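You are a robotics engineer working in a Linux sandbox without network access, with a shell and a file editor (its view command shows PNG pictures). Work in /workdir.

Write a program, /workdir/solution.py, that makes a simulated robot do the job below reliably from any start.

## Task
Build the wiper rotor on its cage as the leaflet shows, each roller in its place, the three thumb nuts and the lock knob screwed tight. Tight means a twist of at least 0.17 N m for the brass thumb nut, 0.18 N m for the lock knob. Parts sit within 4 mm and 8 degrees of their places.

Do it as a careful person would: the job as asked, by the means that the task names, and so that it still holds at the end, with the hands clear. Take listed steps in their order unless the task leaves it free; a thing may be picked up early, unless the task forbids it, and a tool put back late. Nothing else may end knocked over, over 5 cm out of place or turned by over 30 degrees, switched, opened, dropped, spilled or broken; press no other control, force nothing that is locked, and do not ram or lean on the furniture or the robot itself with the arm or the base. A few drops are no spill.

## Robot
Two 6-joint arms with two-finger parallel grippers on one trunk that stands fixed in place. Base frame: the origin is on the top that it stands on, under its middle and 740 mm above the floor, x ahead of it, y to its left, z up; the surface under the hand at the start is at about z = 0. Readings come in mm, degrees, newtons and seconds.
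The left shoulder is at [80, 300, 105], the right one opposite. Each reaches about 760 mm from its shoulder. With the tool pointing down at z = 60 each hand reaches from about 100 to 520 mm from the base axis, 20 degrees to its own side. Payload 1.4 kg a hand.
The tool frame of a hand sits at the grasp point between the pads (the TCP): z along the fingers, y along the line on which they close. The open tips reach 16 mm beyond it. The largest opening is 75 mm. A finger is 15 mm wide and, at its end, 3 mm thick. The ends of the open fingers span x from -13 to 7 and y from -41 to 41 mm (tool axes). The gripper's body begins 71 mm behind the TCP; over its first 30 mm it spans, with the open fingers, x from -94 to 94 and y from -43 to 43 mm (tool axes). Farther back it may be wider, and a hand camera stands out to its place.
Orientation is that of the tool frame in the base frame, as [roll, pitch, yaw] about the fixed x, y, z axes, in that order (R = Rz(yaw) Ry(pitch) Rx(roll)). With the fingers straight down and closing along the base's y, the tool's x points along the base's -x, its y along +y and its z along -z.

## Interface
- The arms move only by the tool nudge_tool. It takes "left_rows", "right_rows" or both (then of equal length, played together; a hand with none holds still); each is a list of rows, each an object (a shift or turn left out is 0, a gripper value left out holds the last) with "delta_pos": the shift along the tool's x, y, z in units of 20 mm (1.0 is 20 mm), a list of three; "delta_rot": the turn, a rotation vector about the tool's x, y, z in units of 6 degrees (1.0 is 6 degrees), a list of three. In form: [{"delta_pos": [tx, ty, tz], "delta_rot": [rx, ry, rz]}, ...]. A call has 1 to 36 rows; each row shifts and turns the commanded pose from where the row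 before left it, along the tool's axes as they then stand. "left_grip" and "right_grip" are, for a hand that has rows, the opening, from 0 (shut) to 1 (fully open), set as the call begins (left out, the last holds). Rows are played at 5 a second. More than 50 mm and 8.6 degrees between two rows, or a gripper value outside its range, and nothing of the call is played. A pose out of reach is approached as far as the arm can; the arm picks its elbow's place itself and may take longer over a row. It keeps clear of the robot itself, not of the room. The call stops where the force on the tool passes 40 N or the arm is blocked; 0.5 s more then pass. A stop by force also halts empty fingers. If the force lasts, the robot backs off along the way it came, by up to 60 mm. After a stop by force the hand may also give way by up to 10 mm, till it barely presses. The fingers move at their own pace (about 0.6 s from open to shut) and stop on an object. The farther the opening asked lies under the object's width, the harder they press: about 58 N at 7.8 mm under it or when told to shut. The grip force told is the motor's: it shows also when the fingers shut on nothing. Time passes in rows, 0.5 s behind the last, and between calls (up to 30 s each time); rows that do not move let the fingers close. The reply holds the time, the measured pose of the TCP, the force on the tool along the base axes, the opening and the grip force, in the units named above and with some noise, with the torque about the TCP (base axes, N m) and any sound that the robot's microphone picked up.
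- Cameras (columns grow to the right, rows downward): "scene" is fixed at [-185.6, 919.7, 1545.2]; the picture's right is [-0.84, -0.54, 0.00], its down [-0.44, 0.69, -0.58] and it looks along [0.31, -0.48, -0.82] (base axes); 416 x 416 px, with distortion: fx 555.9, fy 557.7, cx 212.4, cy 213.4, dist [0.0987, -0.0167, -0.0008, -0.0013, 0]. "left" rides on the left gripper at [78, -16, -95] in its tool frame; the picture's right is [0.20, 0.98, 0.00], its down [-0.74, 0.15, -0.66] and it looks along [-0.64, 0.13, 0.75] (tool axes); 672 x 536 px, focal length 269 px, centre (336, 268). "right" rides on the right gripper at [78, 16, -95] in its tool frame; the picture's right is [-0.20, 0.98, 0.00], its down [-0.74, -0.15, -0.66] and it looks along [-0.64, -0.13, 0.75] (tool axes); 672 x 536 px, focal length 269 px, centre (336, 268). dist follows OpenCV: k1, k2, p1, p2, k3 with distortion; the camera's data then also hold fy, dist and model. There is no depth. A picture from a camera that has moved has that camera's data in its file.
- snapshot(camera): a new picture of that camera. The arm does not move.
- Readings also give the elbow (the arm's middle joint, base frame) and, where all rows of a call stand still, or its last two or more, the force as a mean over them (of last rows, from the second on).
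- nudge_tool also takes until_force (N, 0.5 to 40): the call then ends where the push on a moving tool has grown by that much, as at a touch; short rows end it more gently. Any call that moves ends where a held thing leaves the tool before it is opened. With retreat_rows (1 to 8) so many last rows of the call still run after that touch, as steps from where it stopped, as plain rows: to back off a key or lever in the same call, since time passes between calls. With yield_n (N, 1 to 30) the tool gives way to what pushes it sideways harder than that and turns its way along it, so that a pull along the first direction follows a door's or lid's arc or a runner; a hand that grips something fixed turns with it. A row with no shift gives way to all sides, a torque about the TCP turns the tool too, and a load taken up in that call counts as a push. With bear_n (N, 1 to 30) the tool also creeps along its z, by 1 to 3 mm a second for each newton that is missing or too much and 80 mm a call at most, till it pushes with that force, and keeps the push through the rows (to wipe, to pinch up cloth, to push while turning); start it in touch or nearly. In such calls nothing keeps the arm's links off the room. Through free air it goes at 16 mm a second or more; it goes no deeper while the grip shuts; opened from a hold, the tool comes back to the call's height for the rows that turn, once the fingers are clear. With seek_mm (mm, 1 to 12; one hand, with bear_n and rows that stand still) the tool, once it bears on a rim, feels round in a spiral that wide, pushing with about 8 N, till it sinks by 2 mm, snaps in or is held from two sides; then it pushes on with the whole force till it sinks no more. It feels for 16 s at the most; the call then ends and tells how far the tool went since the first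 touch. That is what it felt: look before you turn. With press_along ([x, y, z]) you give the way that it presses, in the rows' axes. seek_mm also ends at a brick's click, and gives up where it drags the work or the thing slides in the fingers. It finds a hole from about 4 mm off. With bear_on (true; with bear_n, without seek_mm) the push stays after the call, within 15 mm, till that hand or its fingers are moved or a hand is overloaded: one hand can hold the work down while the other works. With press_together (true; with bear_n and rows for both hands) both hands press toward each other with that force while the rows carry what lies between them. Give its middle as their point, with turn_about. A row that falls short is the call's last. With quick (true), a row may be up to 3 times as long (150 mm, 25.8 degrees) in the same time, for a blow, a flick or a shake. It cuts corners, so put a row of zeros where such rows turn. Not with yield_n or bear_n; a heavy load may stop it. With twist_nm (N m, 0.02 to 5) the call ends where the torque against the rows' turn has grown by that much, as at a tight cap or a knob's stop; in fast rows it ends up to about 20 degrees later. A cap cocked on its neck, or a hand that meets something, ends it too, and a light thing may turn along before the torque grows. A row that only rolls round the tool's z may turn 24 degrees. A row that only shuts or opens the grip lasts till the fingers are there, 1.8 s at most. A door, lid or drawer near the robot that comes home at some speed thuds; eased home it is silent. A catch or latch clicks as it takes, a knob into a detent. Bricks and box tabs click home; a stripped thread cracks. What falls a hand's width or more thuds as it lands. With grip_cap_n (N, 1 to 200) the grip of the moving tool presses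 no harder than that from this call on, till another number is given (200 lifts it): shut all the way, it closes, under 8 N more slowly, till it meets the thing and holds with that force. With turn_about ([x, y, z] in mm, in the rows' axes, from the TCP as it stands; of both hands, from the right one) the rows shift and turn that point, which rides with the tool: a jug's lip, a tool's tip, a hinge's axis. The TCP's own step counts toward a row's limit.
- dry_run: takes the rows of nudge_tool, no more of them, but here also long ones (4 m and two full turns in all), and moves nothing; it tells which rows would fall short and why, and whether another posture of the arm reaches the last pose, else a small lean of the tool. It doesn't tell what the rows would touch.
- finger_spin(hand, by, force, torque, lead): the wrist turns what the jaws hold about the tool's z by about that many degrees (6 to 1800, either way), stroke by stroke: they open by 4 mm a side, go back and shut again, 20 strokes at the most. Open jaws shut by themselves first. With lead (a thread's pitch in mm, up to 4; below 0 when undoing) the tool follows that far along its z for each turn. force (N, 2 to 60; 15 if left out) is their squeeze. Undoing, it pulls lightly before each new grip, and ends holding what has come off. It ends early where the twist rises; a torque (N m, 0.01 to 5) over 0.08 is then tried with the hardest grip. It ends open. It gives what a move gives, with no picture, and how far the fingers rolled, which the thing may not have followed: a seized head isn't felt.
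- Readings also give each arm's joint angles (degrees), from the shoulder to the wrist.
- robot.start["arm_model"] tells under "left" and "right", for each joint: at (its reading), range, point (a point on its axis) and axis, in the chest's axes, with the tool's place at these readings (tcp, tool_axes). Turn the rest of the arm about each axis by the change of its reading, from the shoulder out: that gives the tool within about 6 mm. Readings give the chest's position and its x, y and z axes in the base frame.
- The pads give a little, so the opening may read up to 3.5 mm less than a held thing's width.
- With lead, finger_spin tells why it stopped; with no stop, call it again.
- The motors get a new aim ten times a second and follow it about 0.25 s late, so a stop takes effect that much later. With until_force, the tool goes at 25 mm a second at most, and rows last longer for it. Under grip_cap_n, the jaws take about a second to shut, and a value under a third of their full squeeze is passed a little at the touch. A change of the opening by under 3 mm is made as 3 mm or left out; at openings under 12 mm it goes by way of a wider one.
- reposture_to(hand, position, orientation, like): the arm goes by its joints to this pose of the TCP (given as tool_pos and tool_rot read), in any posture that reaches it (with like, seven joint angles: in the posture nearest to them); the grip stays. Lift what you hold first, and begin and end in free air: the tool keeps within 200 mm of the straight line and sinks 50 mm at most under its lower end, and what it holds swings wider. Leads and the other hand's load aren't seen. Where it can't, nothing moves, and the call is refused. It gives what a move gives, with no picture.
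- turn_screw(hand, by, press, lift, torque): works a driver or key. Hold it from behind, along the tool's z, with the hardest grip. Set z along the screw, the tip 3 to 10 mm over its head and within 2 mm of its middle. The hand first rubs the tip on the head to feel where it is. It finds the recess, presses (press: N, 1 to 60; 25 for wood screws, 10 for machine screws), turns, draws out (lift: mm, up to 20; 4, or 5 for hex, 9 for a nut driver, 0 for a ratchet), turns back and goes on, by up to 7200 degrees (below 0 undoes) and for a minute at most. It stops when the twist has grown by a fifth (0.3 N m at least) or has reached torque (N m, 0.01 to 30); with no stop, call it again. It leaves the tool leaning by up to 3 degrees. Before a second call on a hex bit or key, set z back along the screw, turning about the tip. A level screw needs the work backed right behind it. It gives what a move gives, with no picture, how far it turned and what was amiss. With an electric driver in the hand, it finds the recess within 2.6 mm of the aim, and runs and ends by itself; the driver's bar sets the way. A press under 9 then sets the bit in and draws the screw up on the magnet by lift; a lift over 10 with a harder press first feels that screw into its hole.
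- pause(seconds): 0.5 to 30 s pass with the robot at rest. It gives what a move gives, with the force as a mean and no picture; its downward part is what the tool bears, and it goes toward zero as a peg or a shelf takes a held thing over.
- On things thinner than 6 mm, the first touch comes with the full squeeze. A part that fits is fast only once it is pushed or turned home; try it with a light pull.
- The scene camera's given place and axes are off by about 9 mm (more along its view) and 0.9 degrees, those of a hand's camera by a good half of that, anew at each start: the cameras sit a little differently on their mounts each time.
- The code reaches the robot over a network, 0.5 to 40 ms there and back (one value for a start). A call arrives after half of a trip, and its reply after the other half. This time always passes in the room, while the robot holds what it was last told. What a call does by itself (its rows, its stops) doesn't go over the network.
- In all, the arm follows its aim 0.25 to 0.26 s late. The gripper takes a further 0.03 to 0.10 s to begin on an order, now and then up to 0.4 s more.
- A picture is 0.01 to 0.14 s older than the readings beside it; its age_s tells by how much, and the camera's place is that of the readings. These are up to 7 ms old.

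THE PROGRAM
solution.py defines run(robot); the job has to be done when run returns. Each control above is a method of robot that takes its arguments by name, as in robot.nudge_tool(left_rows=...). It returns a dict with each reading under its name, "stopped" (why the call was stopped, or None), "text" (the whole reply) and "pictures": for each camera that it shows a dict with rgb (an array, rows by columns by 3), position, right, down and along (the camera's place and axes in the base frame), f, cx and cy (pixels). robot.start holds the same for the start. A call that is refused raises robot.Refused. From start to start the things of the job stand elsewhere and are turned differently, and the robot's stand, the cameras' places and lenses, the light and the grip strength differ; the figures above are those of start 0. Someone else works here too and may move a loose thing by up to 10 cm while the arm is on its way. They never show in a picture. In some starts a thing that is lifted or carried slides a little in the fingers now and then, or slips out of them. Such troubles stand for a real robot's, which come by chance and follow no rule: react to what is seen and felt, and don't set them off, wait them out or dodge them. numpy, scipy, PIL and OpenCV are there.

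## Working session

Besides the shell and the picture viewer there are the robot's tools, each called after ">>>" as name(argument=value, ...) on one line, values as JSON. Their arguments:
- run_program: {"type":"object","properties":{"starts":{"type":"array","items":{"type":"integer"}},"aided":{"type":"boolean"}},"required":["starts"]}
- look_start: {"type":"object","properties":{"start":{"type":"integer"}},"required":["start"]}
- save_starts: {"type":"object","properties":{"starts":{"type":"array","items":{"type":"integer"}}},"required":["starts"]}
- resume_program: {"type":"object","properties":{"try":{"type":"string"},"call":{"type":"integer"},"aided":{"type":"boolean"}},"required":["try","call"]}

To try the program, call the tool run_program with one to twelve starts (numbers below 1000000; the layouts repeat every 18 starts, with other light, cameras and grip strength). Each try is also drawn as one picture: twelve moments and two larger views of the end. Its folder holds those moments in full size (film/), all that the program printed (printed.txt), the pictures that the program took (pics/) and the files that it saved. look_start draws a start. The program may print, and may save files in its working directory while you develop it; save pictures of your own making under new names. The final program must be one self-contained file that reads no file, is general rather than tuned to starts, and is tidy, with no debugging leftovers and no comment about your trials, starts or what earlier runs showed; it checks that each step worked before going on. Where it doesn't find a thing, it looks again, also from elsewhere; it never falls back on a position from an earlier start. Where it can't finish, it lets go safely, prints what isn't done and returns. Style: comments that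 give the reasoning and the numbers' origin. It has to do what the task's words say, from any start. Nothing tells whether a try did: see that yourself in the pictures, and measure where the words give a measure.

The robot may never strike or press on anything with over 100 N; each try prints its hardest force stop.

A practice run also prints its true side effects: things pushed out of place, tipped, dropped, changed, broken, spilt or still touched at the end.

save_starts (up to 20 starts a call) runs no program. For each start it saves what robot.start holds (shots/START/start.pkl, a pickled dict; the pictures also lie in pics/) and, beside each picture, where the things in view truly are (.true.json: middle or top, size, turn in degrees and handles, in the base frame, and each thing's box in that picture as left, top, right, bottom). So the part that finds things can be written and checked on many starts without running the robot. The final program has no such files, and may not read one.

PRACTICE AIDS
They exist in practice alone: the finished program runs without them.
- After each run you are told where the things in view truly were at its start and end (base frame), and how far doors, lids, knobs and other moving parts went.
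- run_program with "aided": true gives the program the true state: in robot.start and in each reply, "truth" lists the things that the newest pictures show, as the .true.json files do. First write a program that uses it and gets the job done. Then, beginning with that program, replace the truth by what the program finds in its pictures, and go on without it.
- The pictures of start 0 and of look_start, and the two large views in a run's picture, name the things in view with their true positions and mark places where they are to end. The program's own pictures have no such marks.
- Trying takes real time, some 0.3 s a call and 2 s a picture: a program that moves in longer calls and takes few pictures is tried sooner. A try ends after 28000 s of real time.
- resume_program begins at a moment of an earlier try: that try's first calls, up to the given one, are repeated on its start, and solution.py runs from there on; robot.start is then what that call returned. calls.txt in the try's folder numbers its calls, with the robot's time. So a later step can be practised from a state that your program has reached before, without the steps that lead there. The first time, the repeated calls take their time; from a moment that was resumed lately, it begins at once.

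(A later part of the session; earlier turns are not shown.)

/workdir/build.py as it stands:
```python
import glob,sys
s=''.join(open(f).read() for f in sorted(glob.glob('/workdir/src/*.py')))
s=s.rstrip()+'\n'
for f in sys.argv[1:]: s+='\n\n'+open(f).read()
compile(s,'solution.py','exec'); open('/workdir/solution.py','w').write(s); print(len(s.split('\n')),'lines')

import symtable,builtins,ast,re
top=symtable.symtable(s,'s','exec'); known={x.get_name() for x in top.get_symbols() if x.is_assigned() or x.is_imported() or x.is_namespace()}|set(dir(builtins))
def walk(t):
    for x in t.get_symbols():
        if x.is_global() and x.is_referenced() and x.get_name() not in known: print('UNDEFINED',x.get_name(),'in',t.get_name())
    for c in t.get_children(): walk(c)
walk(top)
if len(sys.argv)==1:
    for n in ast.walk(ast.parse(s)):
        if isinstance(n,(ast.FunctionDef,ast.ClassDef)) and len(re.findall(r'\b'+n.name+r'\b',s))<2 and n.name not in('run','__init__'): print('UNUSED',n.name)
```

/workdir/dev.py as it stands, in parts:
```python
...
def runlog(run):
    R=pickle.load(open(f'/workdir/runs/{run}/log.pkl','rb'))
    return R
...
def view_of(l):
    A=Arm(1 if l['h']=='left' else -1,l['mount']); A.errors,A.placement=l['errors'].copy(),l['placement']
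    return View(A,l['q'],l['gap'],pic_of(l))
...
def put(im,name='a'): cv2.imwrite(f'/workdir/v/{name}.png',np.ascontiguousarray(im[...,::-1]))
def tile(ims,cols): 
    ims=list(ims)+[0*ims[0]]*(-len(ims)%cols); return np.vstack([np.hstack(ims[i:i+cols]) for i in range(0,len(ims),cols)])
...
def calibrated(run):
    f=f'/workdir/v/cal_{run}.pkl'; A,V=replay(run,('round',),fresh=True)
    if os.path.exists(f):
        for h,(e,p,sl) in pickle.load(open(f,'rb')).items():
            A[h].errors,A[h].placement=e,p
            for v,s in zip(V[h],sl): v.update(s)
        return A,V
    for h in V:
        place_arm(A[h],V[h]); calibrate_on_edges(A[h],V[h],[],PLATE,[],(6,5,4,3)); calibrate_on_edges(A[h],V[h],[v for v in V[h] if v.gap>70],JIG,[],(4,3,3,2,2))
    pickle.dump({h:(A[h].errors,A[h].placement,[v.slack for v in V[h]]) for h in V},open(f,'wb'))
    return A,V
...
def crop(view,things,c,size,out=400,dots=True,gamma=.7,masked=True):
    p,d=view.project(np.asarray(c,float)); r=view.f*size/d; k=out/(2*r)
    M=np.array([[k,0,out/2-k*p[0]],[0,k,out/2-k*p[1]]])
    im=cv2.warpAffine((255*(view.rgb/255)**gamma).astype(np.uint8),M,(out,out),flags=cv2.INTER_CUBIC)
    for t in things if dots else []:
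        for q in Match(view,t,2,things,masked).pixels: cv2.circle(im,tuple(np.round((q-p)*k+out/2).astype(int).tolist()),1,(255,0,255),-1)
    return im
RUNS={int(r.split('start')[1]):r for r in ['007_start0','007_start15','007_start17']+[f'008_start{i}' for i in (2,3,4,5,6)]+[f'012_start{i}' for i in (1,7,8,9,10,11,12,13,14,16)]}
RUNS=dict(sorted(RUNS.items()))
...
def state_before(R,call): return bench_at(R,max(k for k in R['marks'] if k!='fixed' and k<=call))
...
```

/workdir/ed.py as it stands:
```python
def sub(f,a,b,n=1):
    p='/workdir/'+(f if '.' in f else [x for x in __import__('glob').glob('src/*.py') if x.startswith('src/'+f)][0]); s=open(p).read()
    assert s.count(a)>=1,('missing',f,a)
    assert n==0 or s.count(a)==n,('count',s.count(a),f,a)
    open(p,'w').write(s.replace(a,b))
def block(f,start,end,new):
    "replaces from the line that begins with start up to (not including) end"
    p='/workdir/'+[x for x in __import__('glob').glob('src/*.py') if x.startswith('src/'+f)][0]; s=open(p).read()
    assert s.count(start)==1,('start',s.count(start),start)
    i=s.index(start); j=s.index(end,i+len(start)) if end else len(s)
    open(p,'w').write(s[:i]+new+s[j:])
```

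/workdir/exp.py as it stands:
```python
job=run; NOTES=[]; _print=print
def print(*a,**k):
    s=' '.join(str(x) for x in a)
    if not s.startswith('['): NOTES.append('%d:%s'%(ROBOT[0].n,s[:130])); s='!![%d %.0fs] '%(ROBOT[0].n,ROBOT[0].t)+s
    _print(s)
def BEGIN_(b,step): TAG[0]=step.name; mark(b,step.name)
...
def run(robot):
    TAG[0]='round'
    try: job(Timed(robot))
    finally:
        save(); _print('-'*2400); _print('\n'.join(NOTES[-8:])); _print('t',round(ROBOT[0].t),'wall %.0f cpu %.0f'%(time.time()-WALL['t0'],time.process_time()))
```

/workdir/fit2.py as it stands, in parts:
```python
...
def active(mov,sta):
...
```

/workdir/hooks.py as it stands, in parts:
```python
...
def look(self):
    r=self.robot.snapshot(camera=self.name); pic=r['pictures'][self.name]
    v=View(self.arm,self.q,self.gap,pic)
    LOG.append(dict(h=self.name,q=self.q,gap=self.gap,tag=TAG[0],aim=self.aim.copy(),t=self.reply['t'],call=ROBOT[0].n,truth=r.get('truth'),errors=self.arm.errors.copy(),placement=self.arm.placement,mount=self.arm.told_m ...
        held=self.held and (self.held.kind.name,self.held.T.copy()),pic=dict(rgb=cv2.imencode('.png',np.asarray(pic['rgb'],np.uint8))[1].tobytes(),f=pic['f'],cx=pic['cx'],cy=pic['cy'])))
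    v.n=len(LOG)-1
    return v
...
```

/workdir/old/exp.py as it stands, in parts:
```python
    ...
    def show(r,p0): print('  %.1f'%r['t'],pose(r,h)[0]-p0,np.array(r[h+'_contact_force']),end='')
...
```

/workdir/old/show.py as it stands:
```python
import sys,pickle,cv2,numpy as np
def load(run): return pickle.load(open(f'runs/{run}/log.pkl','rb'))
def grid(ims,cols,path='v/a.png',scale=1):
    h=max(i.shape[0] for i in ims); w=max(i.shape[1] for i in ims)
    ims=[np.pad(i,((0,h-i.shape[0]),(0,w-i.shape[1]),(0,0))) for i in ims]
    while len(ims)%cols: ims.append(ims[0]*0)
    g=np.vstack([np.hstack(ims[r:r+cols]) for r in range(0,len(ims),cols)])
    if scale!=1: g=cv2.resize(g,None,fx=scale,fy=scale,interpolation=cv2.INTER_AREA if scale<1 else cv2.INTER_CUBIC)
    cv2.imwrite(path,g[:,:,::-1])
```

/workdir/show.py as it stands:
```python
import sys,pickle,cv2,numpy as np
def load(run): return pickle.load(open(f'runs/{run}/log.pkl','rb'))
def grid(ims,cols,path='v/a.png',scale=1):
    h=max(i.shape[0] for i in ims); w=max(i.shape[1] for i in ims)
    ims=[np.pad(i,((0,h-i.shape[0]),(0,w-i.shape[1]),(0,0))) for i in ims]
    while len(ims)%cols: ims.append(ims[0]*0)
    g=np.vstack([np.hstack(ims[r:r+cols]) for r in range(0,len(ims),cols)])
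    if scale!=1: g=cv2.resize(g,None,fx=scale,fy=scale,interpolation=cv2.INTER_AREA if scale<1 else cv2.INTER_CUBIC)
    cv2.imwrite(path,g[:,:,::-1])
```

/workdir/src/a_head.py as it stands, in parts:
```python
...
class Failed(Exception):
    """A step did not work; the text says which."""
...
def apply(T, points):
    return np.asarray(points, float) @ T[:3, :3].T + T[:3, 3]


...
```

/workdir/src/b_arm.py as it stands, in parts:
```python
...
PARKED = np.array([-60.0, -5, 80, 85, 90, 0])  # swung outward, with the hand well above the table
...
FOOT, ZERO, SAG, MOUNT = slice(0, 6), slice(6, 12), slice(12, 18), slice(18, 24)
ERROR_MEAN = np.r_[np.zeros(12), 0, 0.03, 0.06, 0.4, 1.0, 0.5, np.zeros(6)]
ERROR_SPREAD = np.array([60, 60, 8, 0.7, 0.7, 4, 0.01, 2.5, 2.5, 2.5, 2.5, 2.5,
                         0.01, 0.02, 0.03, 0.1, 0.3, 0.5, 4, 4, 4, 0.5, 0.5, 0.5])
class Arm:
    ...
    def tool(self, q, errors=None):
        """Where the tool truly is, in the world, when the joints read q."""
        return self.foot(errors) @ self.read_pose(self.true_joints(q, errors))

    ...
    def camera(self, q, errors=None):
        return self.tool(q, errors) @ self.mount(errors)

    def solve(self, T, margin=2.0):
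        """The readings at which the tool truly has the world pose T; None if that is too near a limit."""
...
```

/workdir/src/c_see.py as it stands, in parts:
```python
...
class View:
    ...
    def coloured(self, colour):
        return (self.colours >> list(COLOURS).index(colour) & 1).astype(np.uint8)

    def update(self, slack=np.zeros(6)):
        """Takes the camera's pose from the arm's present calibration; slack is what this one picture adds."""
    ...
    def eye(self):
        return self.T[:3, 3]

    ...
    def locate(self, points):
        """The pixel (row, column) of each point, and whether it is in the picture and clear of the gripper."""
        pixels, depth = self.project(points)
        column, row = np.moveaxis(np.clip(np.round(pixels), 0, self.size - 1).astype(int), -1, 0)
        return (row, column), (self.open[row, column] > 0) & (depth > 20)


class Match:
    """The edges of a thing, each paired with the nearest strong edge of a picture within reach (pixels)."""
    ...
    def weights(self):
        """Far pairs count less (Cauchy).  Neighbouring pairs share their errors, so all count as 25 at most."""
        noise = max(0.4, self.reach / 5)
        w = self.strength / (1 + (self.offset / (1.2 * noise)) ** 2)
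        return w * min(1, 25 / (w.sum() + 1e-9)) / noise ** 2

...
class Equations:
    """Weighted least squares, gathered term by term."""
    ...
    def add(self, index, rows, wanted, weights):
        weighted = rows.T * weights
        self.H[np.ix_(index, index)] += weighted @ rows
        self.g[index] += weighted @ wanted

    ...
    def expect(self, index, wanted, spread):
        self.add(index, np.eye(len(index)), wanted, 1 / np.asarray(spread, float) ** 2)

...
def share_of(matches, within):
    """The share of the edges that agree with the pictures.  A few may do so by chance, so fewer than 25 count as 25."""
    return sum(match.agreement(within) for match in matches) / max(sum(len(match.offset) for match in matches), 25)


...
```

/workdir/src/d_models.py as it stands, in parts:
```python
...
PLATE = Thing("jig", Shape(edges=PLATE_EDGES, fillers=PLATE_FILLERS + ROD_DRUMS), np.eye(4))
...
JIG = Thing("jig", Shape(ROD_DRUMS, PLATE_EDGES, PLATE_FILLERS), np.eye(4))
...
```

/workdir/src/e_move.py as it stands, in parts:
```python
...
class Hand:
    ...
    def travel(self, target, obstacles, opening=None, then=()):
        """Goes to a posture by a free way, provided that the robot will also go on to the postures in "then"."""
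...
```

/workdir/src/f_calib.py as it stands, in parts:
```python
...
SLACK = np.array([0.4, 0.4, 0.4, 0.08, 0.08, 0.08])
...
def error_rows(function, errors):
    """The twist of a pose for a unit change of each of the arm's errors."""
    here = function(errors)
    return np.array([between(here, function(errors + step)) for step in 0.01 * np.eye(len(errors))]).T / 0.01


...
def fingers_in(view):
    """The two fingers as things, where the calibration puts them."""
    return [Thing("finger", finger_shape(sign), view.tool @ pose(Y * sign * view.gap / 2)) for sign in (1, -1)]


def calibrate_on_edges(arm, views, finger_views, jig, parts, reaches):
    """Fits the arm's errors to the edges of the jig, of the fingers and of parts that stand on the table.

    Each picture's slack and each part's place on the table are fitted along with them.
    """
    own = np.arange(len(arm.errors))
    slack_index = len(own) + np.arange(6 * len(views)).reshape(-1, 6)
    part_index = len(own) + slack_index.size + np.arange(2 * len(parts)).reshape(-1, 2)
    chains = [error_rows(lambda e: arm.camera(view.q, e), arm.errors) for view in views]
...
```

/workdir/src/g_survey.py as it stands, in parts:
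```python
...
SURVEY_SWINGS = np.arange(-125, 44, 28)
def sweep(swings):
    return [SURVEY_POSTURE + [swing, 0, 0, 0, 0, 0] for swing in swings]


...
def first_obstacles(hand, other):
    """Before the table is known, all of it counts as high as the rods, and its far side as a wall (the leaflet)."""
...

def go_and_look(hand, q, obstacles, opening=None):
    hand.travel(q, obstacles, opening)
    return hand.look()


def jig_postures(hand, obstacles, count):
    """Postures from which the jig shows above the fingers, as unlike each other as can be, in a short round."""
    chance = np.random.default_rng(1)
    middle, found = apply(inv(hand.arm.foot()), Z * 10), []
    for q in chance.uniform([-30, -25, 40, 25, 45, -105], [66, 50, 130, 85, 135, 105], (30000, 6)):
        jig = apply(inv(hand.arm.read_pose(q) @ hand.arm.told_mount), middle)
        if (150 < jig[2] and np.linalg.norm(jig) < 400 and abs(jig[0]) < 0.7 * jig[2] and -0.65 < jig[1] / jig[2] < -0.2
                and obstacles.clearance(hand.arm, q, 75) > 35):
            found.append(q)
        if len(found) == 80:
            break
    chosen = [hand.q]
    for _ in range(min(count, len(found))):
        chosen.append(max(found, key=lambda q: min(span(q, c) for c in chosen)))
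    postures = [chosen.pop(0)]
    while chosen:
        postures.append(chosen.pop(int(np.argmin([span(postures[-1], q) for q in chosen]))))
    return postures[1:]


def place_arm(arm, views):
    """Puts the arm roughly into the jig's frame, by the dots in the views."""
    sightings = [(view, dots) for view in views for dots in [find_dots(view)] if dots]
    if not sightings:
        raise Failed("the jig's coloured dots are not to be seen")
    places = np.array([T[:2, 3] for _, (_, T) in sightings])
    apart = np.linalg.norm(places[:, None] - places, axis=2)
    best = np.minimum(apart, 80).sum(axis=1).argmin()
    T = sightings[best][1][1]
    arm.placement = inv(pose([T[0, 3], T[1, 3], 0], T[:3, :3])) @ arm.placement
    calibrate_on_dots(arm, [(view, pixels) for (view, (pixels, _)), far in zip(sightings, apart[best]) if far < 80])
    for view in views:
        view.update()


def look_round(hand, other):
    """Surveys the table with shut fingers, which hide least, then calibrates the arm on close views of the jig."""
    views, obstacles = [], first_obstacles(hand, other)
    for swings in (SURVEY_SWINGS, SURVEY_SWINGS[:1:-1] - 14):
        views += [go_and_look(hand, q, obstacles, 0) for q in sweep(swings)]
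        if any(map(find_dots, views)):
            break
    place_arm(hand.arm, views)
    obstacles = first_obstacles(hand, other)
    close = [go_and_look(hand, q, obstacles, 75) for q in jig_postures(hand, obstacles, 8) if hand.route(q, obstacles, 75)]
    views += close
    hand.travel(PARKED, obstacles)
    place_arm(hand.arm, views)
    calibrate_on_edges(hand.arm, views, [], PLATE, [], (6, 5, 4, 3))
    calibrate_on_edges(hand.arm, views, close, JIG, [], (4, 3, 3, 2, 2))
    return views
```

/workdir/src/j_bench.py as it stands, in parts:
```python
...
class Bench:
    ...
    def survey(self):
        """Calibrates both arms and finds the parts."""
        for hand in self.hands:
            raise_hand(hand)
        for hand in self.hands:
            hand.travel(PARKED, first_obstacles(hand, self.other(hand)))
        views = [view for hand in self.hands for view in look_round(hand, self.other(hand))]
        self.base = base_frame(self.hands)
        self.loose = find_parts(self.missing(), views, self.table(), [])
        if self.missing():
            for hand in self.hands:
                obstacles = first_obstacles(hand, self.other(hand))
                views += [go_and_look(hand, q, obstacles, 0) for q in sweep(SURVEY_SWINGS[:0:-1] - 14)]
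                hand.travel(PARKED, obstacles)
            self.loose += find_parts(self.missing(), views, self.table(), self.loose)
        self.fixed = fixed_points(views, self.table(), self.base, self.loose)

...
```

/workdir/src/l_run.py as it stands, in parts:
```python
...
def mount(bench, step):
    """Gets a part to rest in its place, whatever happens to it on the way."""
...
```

View /workdir/v/a.png

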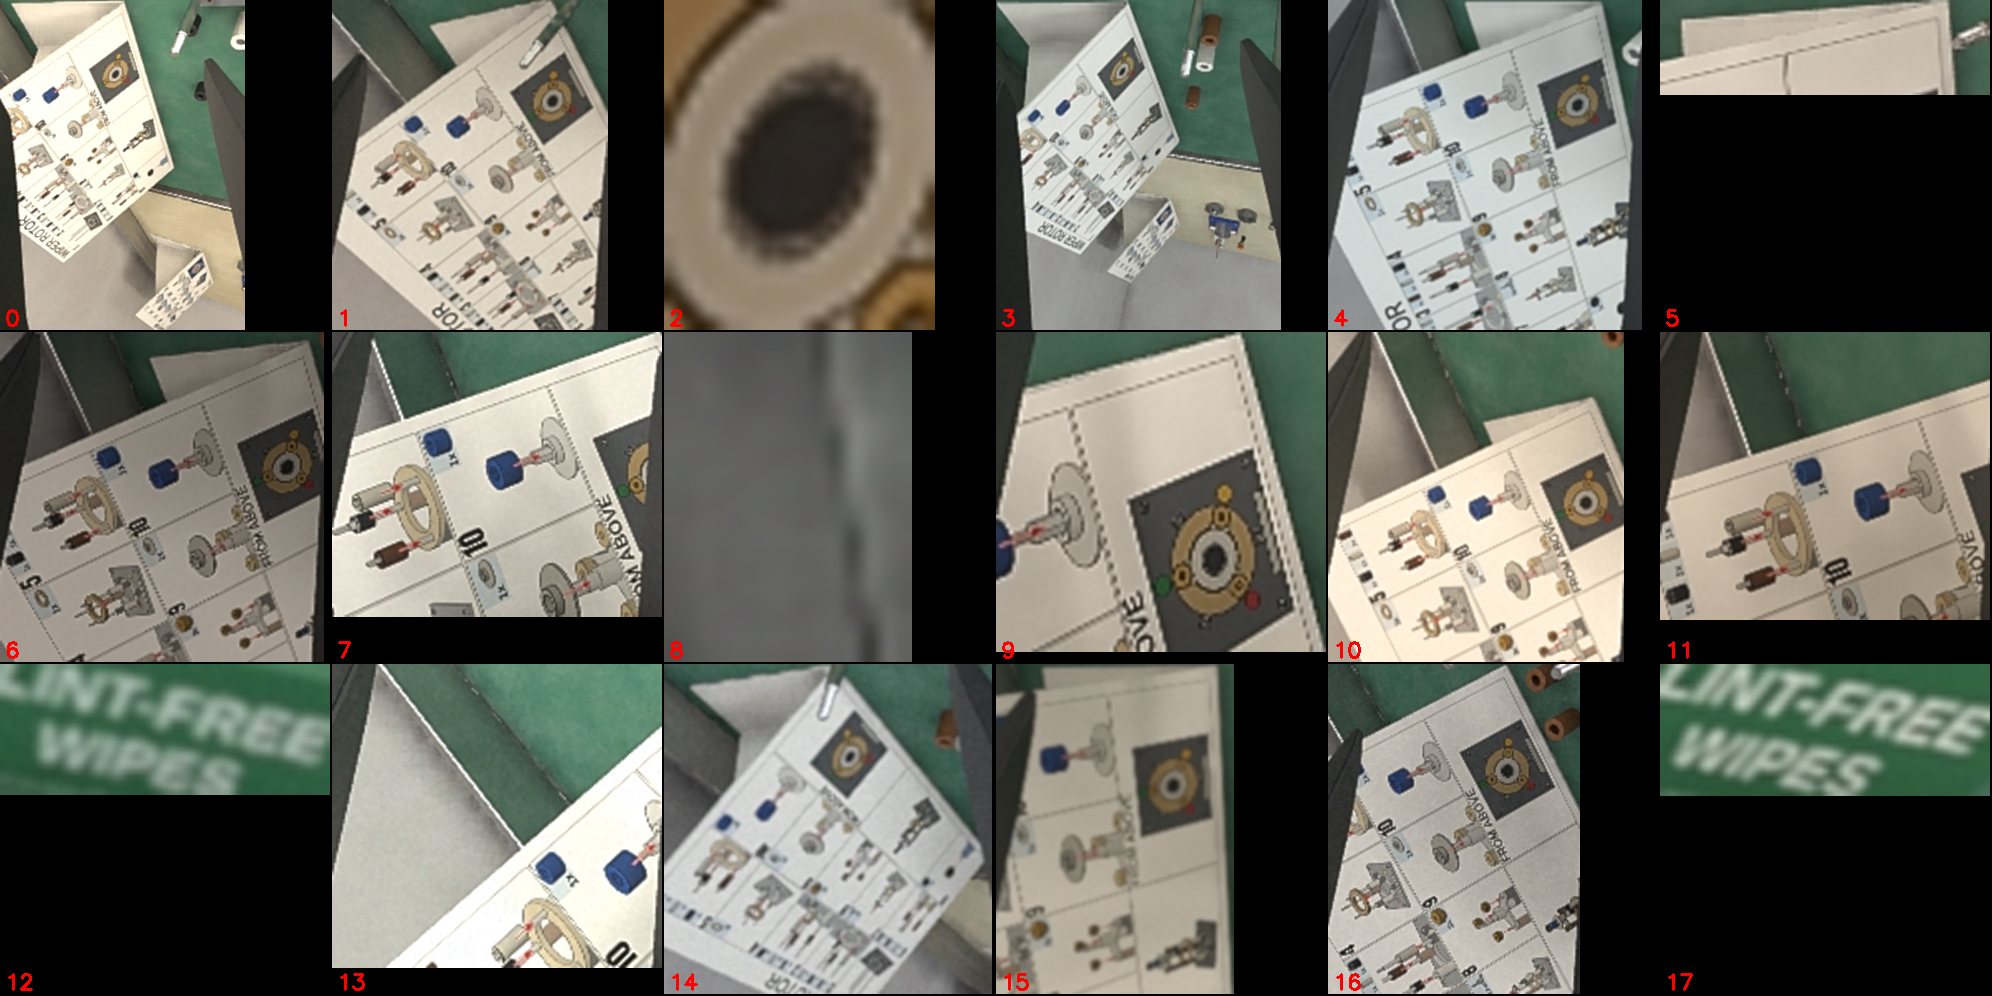

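```bash
cd /workdir && python3 - <<'E'
from ed import *
block('l','def mount(','def tighten','''def mount(bench, step):
    """Gets a part to rest in its place, whatever happens to it on the way."""
    patience = 16
    while patience > 0:
        for action, cost in ((bring, 1), (take_stock, 0)):
            try:
                part = None if action is bring and (bench.active.held or bench.pending) else action(bench, step)
            except Failed as trouble:
                print(f"Trouble with {step.name}: {trouble}")
                part, cost = None, {Blocked: 0.25, Lost: 4}.get(type(trouble), 1)
            if part is not None:
                return part
            patience -= cost
    raise Failed(f"{step.name} could not be mounted")


''')
E
for f in runs/01[89]_*/printed.txt runs/02[012]_*/printed.txt; do n=$(grep -c "shut" $f); echo "$f picks $n: $(grep '^!!' $f | grep -E 'left the tool|slipped|no longer|SOUND|missed' | sed -E 's/Trouble with the ([a-z]+ [a-z]+).*(left the tool|slipped|no longer|missed).*/\1 \2/; s/!!//' | tr '\n' ';' | cut -c1-330)"; done
```

```text
runs/018_start2/printed.txt picks 1: 
runs/018_start3/printed.txt picks 1: 
runs/018_start6/printed.txt picks 1: 
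runs/018_start7/printed.txt picks 1: 
runs/019_start2/printed.txt picks 2: 
runs/019_start3/printed.txt picks 20: 
runs/019_start6/printed.txt picks 19: 
runs/019_start7/printed.txt picks 12: 
runs/020_start2/printed.txt picks 0: 
runs/020_start3/printed.txt picks 0: 
runs/021_start18/printed.txt picks 0: 
runs/021_start19/printed.txt picks 16: [118 333s] short roller no longer;[177 473s] guide ring missed;[407 1105s] SOUND thud;[407 1107s] drive spider left the tool;
runs/021_start20/printed.txt picks 0: 
runs/021_start21/printed.txt picks 11: [137 385s] SOUND thud;[137 388s] medium roller left the tool;
runs/021_start22/printed.txt picks 17: [139 402s] medium roller left the tool;[150 428s] SOUND thud;[150 432s] medium roller left the tool;
runs/021_start23/printed.txt picks 14: [303 778s] SOUND thud;[303 781s] drive spider left the tool;
runs/021_start24/printed.txt picks 14: [101 330s] short roller no longer;
runs/021_start25/printed.txt picks 0: 
runs/021_start26/printed.txt picks 13: [135 387s] medium roller no longer;[192 545s] medium roller no longer;[237 675s] medium roller missed;[321 895s] medium roller missed;
runs/021_start27/printed.txt picks 0: 
runs/021_start28/printed.txt picks 0: 
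runs/021_start29/printed.txt picks 14: [325 819s] SOUND thud;[325 824s] drive spider left the tool;
runs/022_start30/printed.txt picks 4: [248 714s] thumb nut no longer;
runs/022_start31/printed.txt picks 10: [351 1075s] spreader disc missed;
runs/022_start32/printed.txt picks 12: [88 237s] SOUND thud;[88 250s] thumb nut left the tool;[263 639s] thumb nut missed;[358 943s] thumb nut missed;[518 1450s] lock knob no longer;
runs/022_start33/printed.txt picks 7: 
runs/022_start34/printed.txt picks 9: [323 956s] spreader disc left the tool;[332 1011s] spreader disc no longer;[375 1137s] SOUND thud;[375 1144s] spreader disc left the tool;[384 1196s] spreader disc no longer;
runs/022_start35/printed.txt picks 10: [384 1079s] thumb nut no longer;
```

```bash
cd /workdir && export OMP_NUM_THREADS=1 && cat > t1.py <<'E'
exec(open('dev.py').read())
ims=[]
for run,call in(('021_start19',407),('021_start23',303),('021_start29',325)):
    R=runlog(run); b=state_before(R,call); L=[l for l in R['log'] if l['call']>call]
    tr=[t for l in L for t in l['truth'] or [] if 'spider' in t['name']]
    print(run,len(L),tr[:1]); 
    if not tr: continue
    c=apply(b.base,tr[0]['centre']); n=0
    for l in L:
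        v=view_of(l)
        if v.locate(c[None])[1][0] and n<5:
            n+=1; im=crop(v,[],c,65,330); v.fine=(v.coloured('steel')[...,None]*np.array([255,0,0])+v.coloured('mat')[...,None]*np.array([0,155,0])).astype(np.int16)*64
            ims.append(np.vstack([im,crop(v,[],c,65,330)]))
    ims+=[0*ims[0]]*(-len(ims)%5)
put(cv2.resize(tile(ims,5),None,fx=.75,fy=.75,interpolation=cv2.INTER_AREA))
E
python3 t1.py
```

```text
021_start19 52 [{'name': 'drive spider', 'centre': [477.0, -240.0, 37.0], 'size': [89.0, 79.0, 73.0], 'yaw': -13.0, 'tilt': 0, 'foot_top_z': [0.0, 73.0]}]
021_start23 65 [{'name': 'drive spider', 'centre': [267.0, 128.0, 12.0], 'size': [89.0, 79.0, 73.0], 'yaw': -144.0, 'tilt': 116, 'foot_top_z': [-57.0, 82.0]}]
021_start29 63 [{'name': 'drive spider', 'centre': [144.0, -720.0, 11.0], 'size': [89.0, 79.0, 73.0], 'yaw': -122.0, 'tilt': 112, 'foot_top_z': [-56.0, 79.0]}]
```

View /workdir/v/a.png

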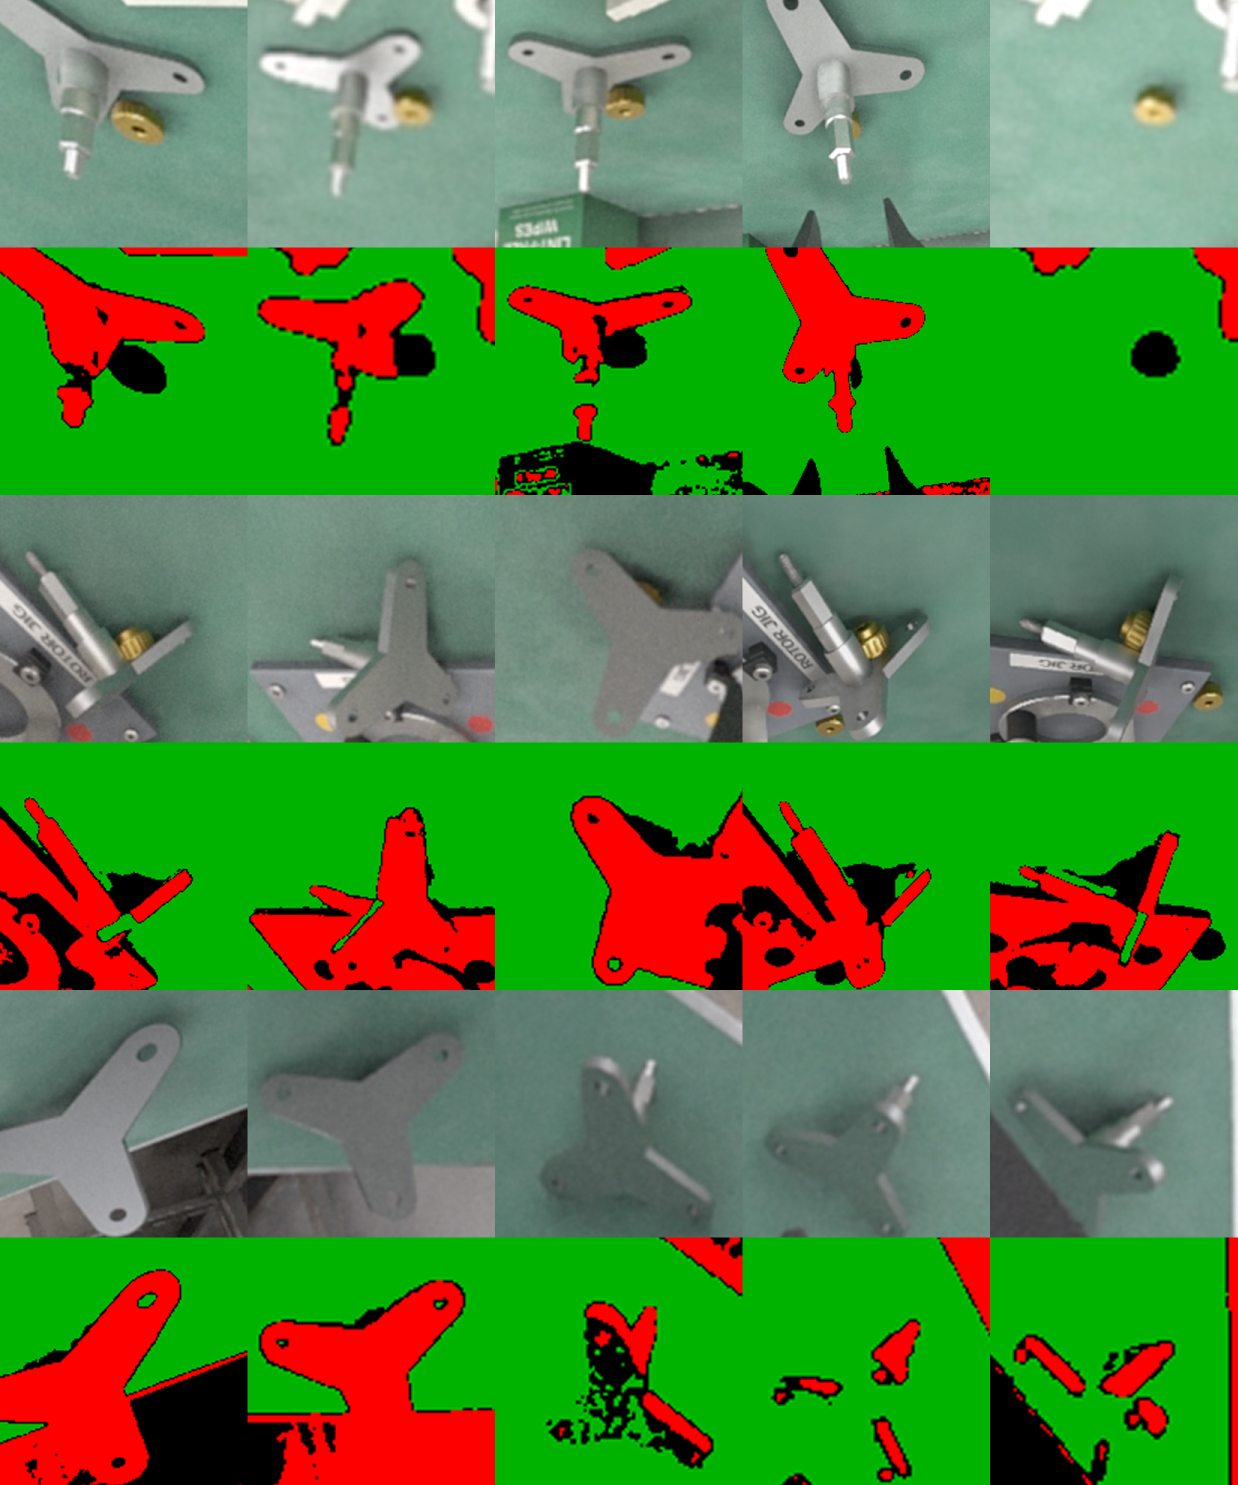

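```bash
cd /workdir && export OMP_NUM_THREADS=1 && cat > t1.py <<'E'
exec(open('dev.py').read())
for s,run in list(RUNS.items()):
    A,V=calibrated(run)
    print(s,*['%s %d %.2f %.1f'%(h[0],len(c),share_of([Match(v,JIG,2) for v in c],1),np.abs([v.slack/SLACK for v in c]).max()) for h in V for c in [[v for v in V[h] if v.gap>70]]],end=' | ')
E
python3 t1.py
```

```text
0 l 8 0.92 0.5 r 8 0.90 1.3 | 1 l 8 0.91 0.7 r 8 0.95 0.6 | 2 l 6 0.90 0.8 r 8 0.93 1.0 | 3 l 8 0.90 0.8 r 8 0.91 1.3 | 4 l 8 0.90 0.9 r 8 0.92 0.7 | 5 l 8 0.92 1.0 r 8 0.94 0.9 | 6 l 8 0.92 0.5 r 8 0.92 1.4 | 7 l 8 0.91 0.6 r 8 0.85 0.9 | 8 l 8 0.89 0.7 r 8 0.92 0.8 | 9 l 8 0.93 0.8 r 8 0.82 0.7 | 10 l 8 0.90 0.6 r 8 0.85 0.7 | 11 l 8 0.88 0.7 r 8 0.96 0.8 | 12 l 8 0.90 0.7 r 8 0.81 0.6 | 13 l 8 0.93 0.7 r 8 0.87 0.7 | 14 l 8 0.89 0.6 r 8 0.87 0.9 | 15 l 8 0.83 0.7 r 3 0.93 0.6 | 16 l 8 0.92 0.7 r 8 0.95 0.9 | 17 l 3 0.90 0.5 r 8 0.87 1.0 | 
```

```bash
cd /workdir && python3 - <<'E'
from ed import *
block('g','def go_and_look','def jig_postures','''def pictures_from(hand, postures, obstacles, opening):
    """Pictures from those of the postures that the hand can get to.  The hand is then parked."""
    views = []
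    for q in postures:
        try:
            hand.travel(q, obstacles, opening)
        except Blocked:
            continue
        views.append(hand.look())
    return views


'''.replace('  The hand is then parked.',''))
sub('g','''    if not sightings:
        raise Failed("the jig's coloured dots are not to be seen")
''','')
block('g','def look_round',None,'''def look_round(hand, other):
    """Surveys the table with shut fingers, which hide least, then calibrates the arm on close views of the jig."""
    views = []
    for swings in (SURVEY_SWINGS, SURVEY_SWINGS[:1:-1] - 14, SURVEY_SWINGS + 7):
        views += pictures_from(hand, sweep(swings), first_obstacles(hand, other), 0)
        if not any(map(find_dots, views)):
            continue
        place_arm(hand.arm, views)
        obstacles = first_obstacles(hand, other)
        close = pictures_from(hand, jig_postures(hand, obstacles, 8), obstacles, 75)
        views += close
        hand.travel(PARKED, obstacles)
        place_arm(hand.arm, views)
        calibrate_on_edges(hand.arm, views, [], PLATE, [], (6, 5, 4, 3))
        calibrate_on_edges(hand.arm, views, close, JIG, [], (4, 3, 3, 2, 2))
        # A sound calibration puts four in five of the jig's edges within a pixel of where they show.
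        if share_of([Match(view, JIG, 2) for view in close], 1) > 0.6:
            return views
    raise Failed(f"the {hand.name} arm could not be calibrated on the jig")


''')
sub('j','views += [go_and_look(hand, q, obstacles, 0) for q in sweep(SURVEY_SWINGS[:0:-1] - 14)]','views += pictures_from(hand, sweep(SURVEY_SWINGS[:0:-1] - 14), obstacles, 0)')
# the calibration never uses parts
block('f','def calibrate_on_edges',None,'''def calibrate_on_edges(arm, views, finger_views, jig, reaches):
    """Fits the arm's errors, along with each picture's slack, to the edges of the jig and of the fingers."""
    own = np.arange(len(arm.errors))
    slack_index = len(own) + np.arange(6 * len(views)).reshape(-1, 6)
    chains = [error_rows(lambda e: arm.camera(view.q, e), arm.errors) for view in views]
    for reach in reaches:
        equations = Equations(len(own) + slack_index.size)
        equations.expect(own, ERROR_MEAN - arm.errors, ERROR_SPREAD)
        for view, chain, index in zip(views, chains, slack_index):
            view.update(view.slack)
            equations.expect(index, -view.slack, SLACK)
            match = Match(view, jig, reach)
            rows = -match.rows(view.eye)
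            equations.add(np.r_[own, index], np.c_[rows @ chain, rows], match.offset, match.weights())
        for view in finger_views:
            to_world = np.kron(np.eye(2), view.tool[:3, :3])
            for finger in fingers_in(view):
                match = Match(view, finger, 2 * reach, masked=False)
                equations.add(own[MOUNT], -match.rows(view.eye) @ to_world, match.offset, match.weights())
        step = equations.solve()
        arm.errors = arm.errors + step[own]
        for view, index in zip(views, slack_index):
            view.slack = view.slack + step[index]
    for view in views:
        view.update(view.slack)


''')
sub('g','PLATE, [], (6','PLATE, (6'); sub('g','JIG, [], (4','JIG, (4')
sub('dev.py','PLATE,[],(6','PLATE,(6'); sub('dev.py','JIG,[],(4','JIG,(4')
E
export OMP_NUM_THREADS=1; mv v/cal_008_start4.pkl v/x.pkl; cat > t1.py <<'E'
exec(open('dev.py').read())
A,V=calibrated(RUNS[4]); o=pickle.load(open('v/x.pkl','rb'))
for h in A: print(np.abs(A[h].errors-o[h][0]).max())
E
python3 t1.py; python3 plan_all.py 8 12 2 | cut -c1-700; python3 build.py hooks.py exp.py
```

```text
0.2742543787677718
0.20439775357592982
2310 lines
UNDEFINED STATE in restore
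Traceback (most recent call last):
  File "/workdir/plan_all.py", line 31, in <module>
    try: fake_move(b,step,out)
         ~~~~~~~~~^^^^^^^^^^^^
  File "/workdir/plan_all.py", line 7, in fake_move
    try: b.go(h,h.posture(shifted(T,Z*hover_for(w.part))),opening_for(w.part),then=[h.posture(T)])
                                                          ~~~~~~~~~~~^^^^^^^^
TypeError: opening_for() missing 1 required positional argument: 'grip'
```

```bash
cd /workdir && ls && wc -l src/* && cat build.py && cat hooks.py && cat exp.py
```

```text
build.py
dev.py
dry.py
ed.py
exp.py
fake.py
fit2.py
fitself.py
hooks.py
late.py
lib0.py
old
pics
plan_all.py
runs
shots
show.py
solution.py
src
start0
state.py
t1.py
t2.py
t3.py
v
   104 src/a_head.py
   110 src/b_arm.py
   304 src/c_see.py
   152 src/d_models.py
   327 src/e_move.py
    91 src/f_calib.py
   113 src/g_survey.py
   203 src/h_find.py
   188 src/i_plan.py
   186 src/j_bench.py
   360 src/k_work.py
   108 src/l_run.py
  2246 total
import glob,sys
s=''.join(open(f).read() for f in sorted(glob.glob('/workdir/src/*.py')))
s=s.rstrip()+'\n'
for f in sys.argv[1:]: s+='\n\n'+open(f).read()
compile(s,'solution.py','exec'); open('/workdir/solution.py','w').write(s); print(len(s.split('\n')),'lines')

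import symtable,builtins,ast,re
top=symtable.symtable(s,'s','exec'); known={x.get_name() for x in top.get_symbols() if x.is_assigned() or x.is_imported() or x.is_namespace()}|set(dir(builtins))
def walk(t):
    for x in t.get_symbols():
        if x.is_global() and x.is_referenced() and x.get_name() not in known: print('UNDEFINED',x.get_name(),'in',t.get_name())
    for c in t.get_children(): walk(c)
walk(top)
if len(sys.argv)==1:
    for n in ast.walk(ast.parse(s)):
        if isinstance(n,(ast.FunctionDef,ast.ClassDef)) and len(re.findall(r'\b'+n.name+r'\b',s))<2 and n.name not in('run','__init__'): print('UNUSED',n.name)
# ---- development only
import pickle,time,os,base64,zlib
np.set_printoptions(precision=2,suppress=True,linewidth=220)
LOG=[]; TAG=['']; WALL={}; ROBOT=[None]; MARKS={}
def LOG_(*a): print('[%d %.0fs]'%(ROBOT[0].n,ROBOT[0].t),*[round(x,2) if isinstance(x,float) else x for x in a])
def look(self):
    r=self.robot.snapshot(camera=self.name); pic=r['pictures'][self.name]
    v=View(self.arm,self.q,self.gap,pic)
    LOG.append(dict(h=self.name,q=self.q,gap=self.gap,tag=TAG[0],aim=self.aim.copy(),t=self.reply['t'],call=ROBOT[0].n,truth=r.get('truth'),errors=self.arm.errors.copy(),placement=self.arm.placement,mount=self.arm.told_mount,
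        held=self.held and (self.held.kind.name,self.held.T.copy()),pic=dict(rgb=cv2.imencode('.png',np.asarray(pic['rgb'],np.uint8))[1].tobytes(),f=pic['f'],cx=pic['cx'],cy=pic['cy'])))
    v.n=len(LOG)-1
    return v
Hand.look=look
def save(**k): pickle.dump(dict(log=LOG,marks=MARKS,**k),open('log.pkl','wb'))
class Timed:
    def __init__(s,r): s.r=r; s.start=r.start; s.Refused=r.Refused; WALL['t0']=time.time(); s.n=0; s.t=0; ROBOT[0]=s; s.truth=None
    def fake(s):
        s.start=dict(s.start,pictures={h:dict(position=np.zeros(3),right=X,down=Y,along=Z) for h in ('left','right')}); return s
    def __getattr__(s,n):
        f=getattr(s.r,n)
        def g(**k):
            t=time.time(); s.n+=1; o=f(**k); [print('SOUND',o[x]) for x in o if 'sound' in x or 'heard' in x]; WALL[n]=WALL.get(n,0)+time.time()-t; s.t=o.get('t',s.t); s.truth=o.get('truth') or s.truth; return o
        return g
def wall(): print('wall %.0f cpu %.0f'%(time.time()-WALL['t0'],time.process_time()),{k:round(v) for k,v in WALL.items() if k!='t0'})
def things_out(ps): return [(p.kind.name,p.T.copy()) for p in ps]
def things_in(ps): return [[k for k in KINDS if k.name==n][0].at(T) for n,T in ps]
def mark(b,name,**extra):
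    "keeps all that a resumed try needs"
    if 'fixed' not in MARKS: MARKS['fixed']=[np.round(p*4).astype(np.int16) for p in b.fixed]
    MARKS[ROBOT[0].n]=dict(name=name,call=ROBOT[0].n,base=b.base,loose=things_out(b.loose),mounted=things_out(b.mounted),extra=extra,
        hands=[dict(errors=h.arm.errors.copy(),placement=h.arm.placement,mount=h.arm.told_mount,aim=h.aim.copy(),lag=h.lag.copy(),opening=h.opening,q=h.q.copy(),gap=h.gap,held=things_out([h.held] if h.held else [])) for h in b.hands])
    LOG_('MARK',name)
def restore(robot):
    "the embedded state whose postures are those of robot.start"
    class Stub(Hand):
        def note(s,r):
            if 'left_tool_pos' in r: Hand.note(s,r)
    robot.fake(); b=Bench(robot)
    S=min(STATE,key=lambda S:sum(span(h.q,d['q']) for h,d in zip(b.hands,S['hands']))+abs(S.get('t',0)-robot.start['t'])*('t' in S))
    b.base=S['base']; b.loose=things_in(S['loose']); b.mounted=things_in(S['mounted']); b.fixed=[p/4 for p in S['fixed']]; robot.n=S['call']; robot.t=robot.start['t']
    for h,d in zip(b.hands,S['hands']):
        h.arm.errors,h.arm.placement,h.arm.told_mount,h.aim,h.lag,h.opening=d['errors'],d['placement'],d['mount'],d['aim'],d['lag'],d['opening']
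        h.held=(things_in(d['held'])+[None])[0]
    print('restored',S['name'],S['call'],[round(span(h.q,d['q']),1) for h,d in zip(b.hands,S['hands'])])
    return b,S
def tr(name): return [(t['centre'],t['yaw'],t['tilt'],t['foot_top_z']) for t in ROBOT[0].truth or [] if name in t['name'] and t['foot_top_z'][0]>16]
job=run; NOTES=[]; _print=print
def print(*a,**k):
    s=' '.join(str(x) for x in a)
    if not s.startswith('['): NOTES.append('%d:%s'%(ROBOT[0].n,s[:130])); s='!![%d %.0fs] '%(ROBOT[0].n,ROBOT[0].t)+s
    _print(s)
def BEGIN_(b,step): TAG[0]=step.name; mark(b,step.name)
def STROKE_(hand,step,why,deg,turned,z,miss):
    if why or turned<150 or ROBOT[0].n%10<2: LOG_(miss[:3].round(1),'stroke',round(deg),round(turned),z,'gap',hand.gap,'tz',twist_about(hand,step.seat[:3,3]),why and why[:70])
def run(robot):
    TAG[0]='round'
    try: job(Timed(robot))
    finally:
        save(); _print('-'*2400); _print('\n'.join(NOTES[-8:])); _print('t',round(ROBOT[0].t),'wall %.0f cpu %.0f'%(time.time()-WALL['t0'],time.process_time()))
```

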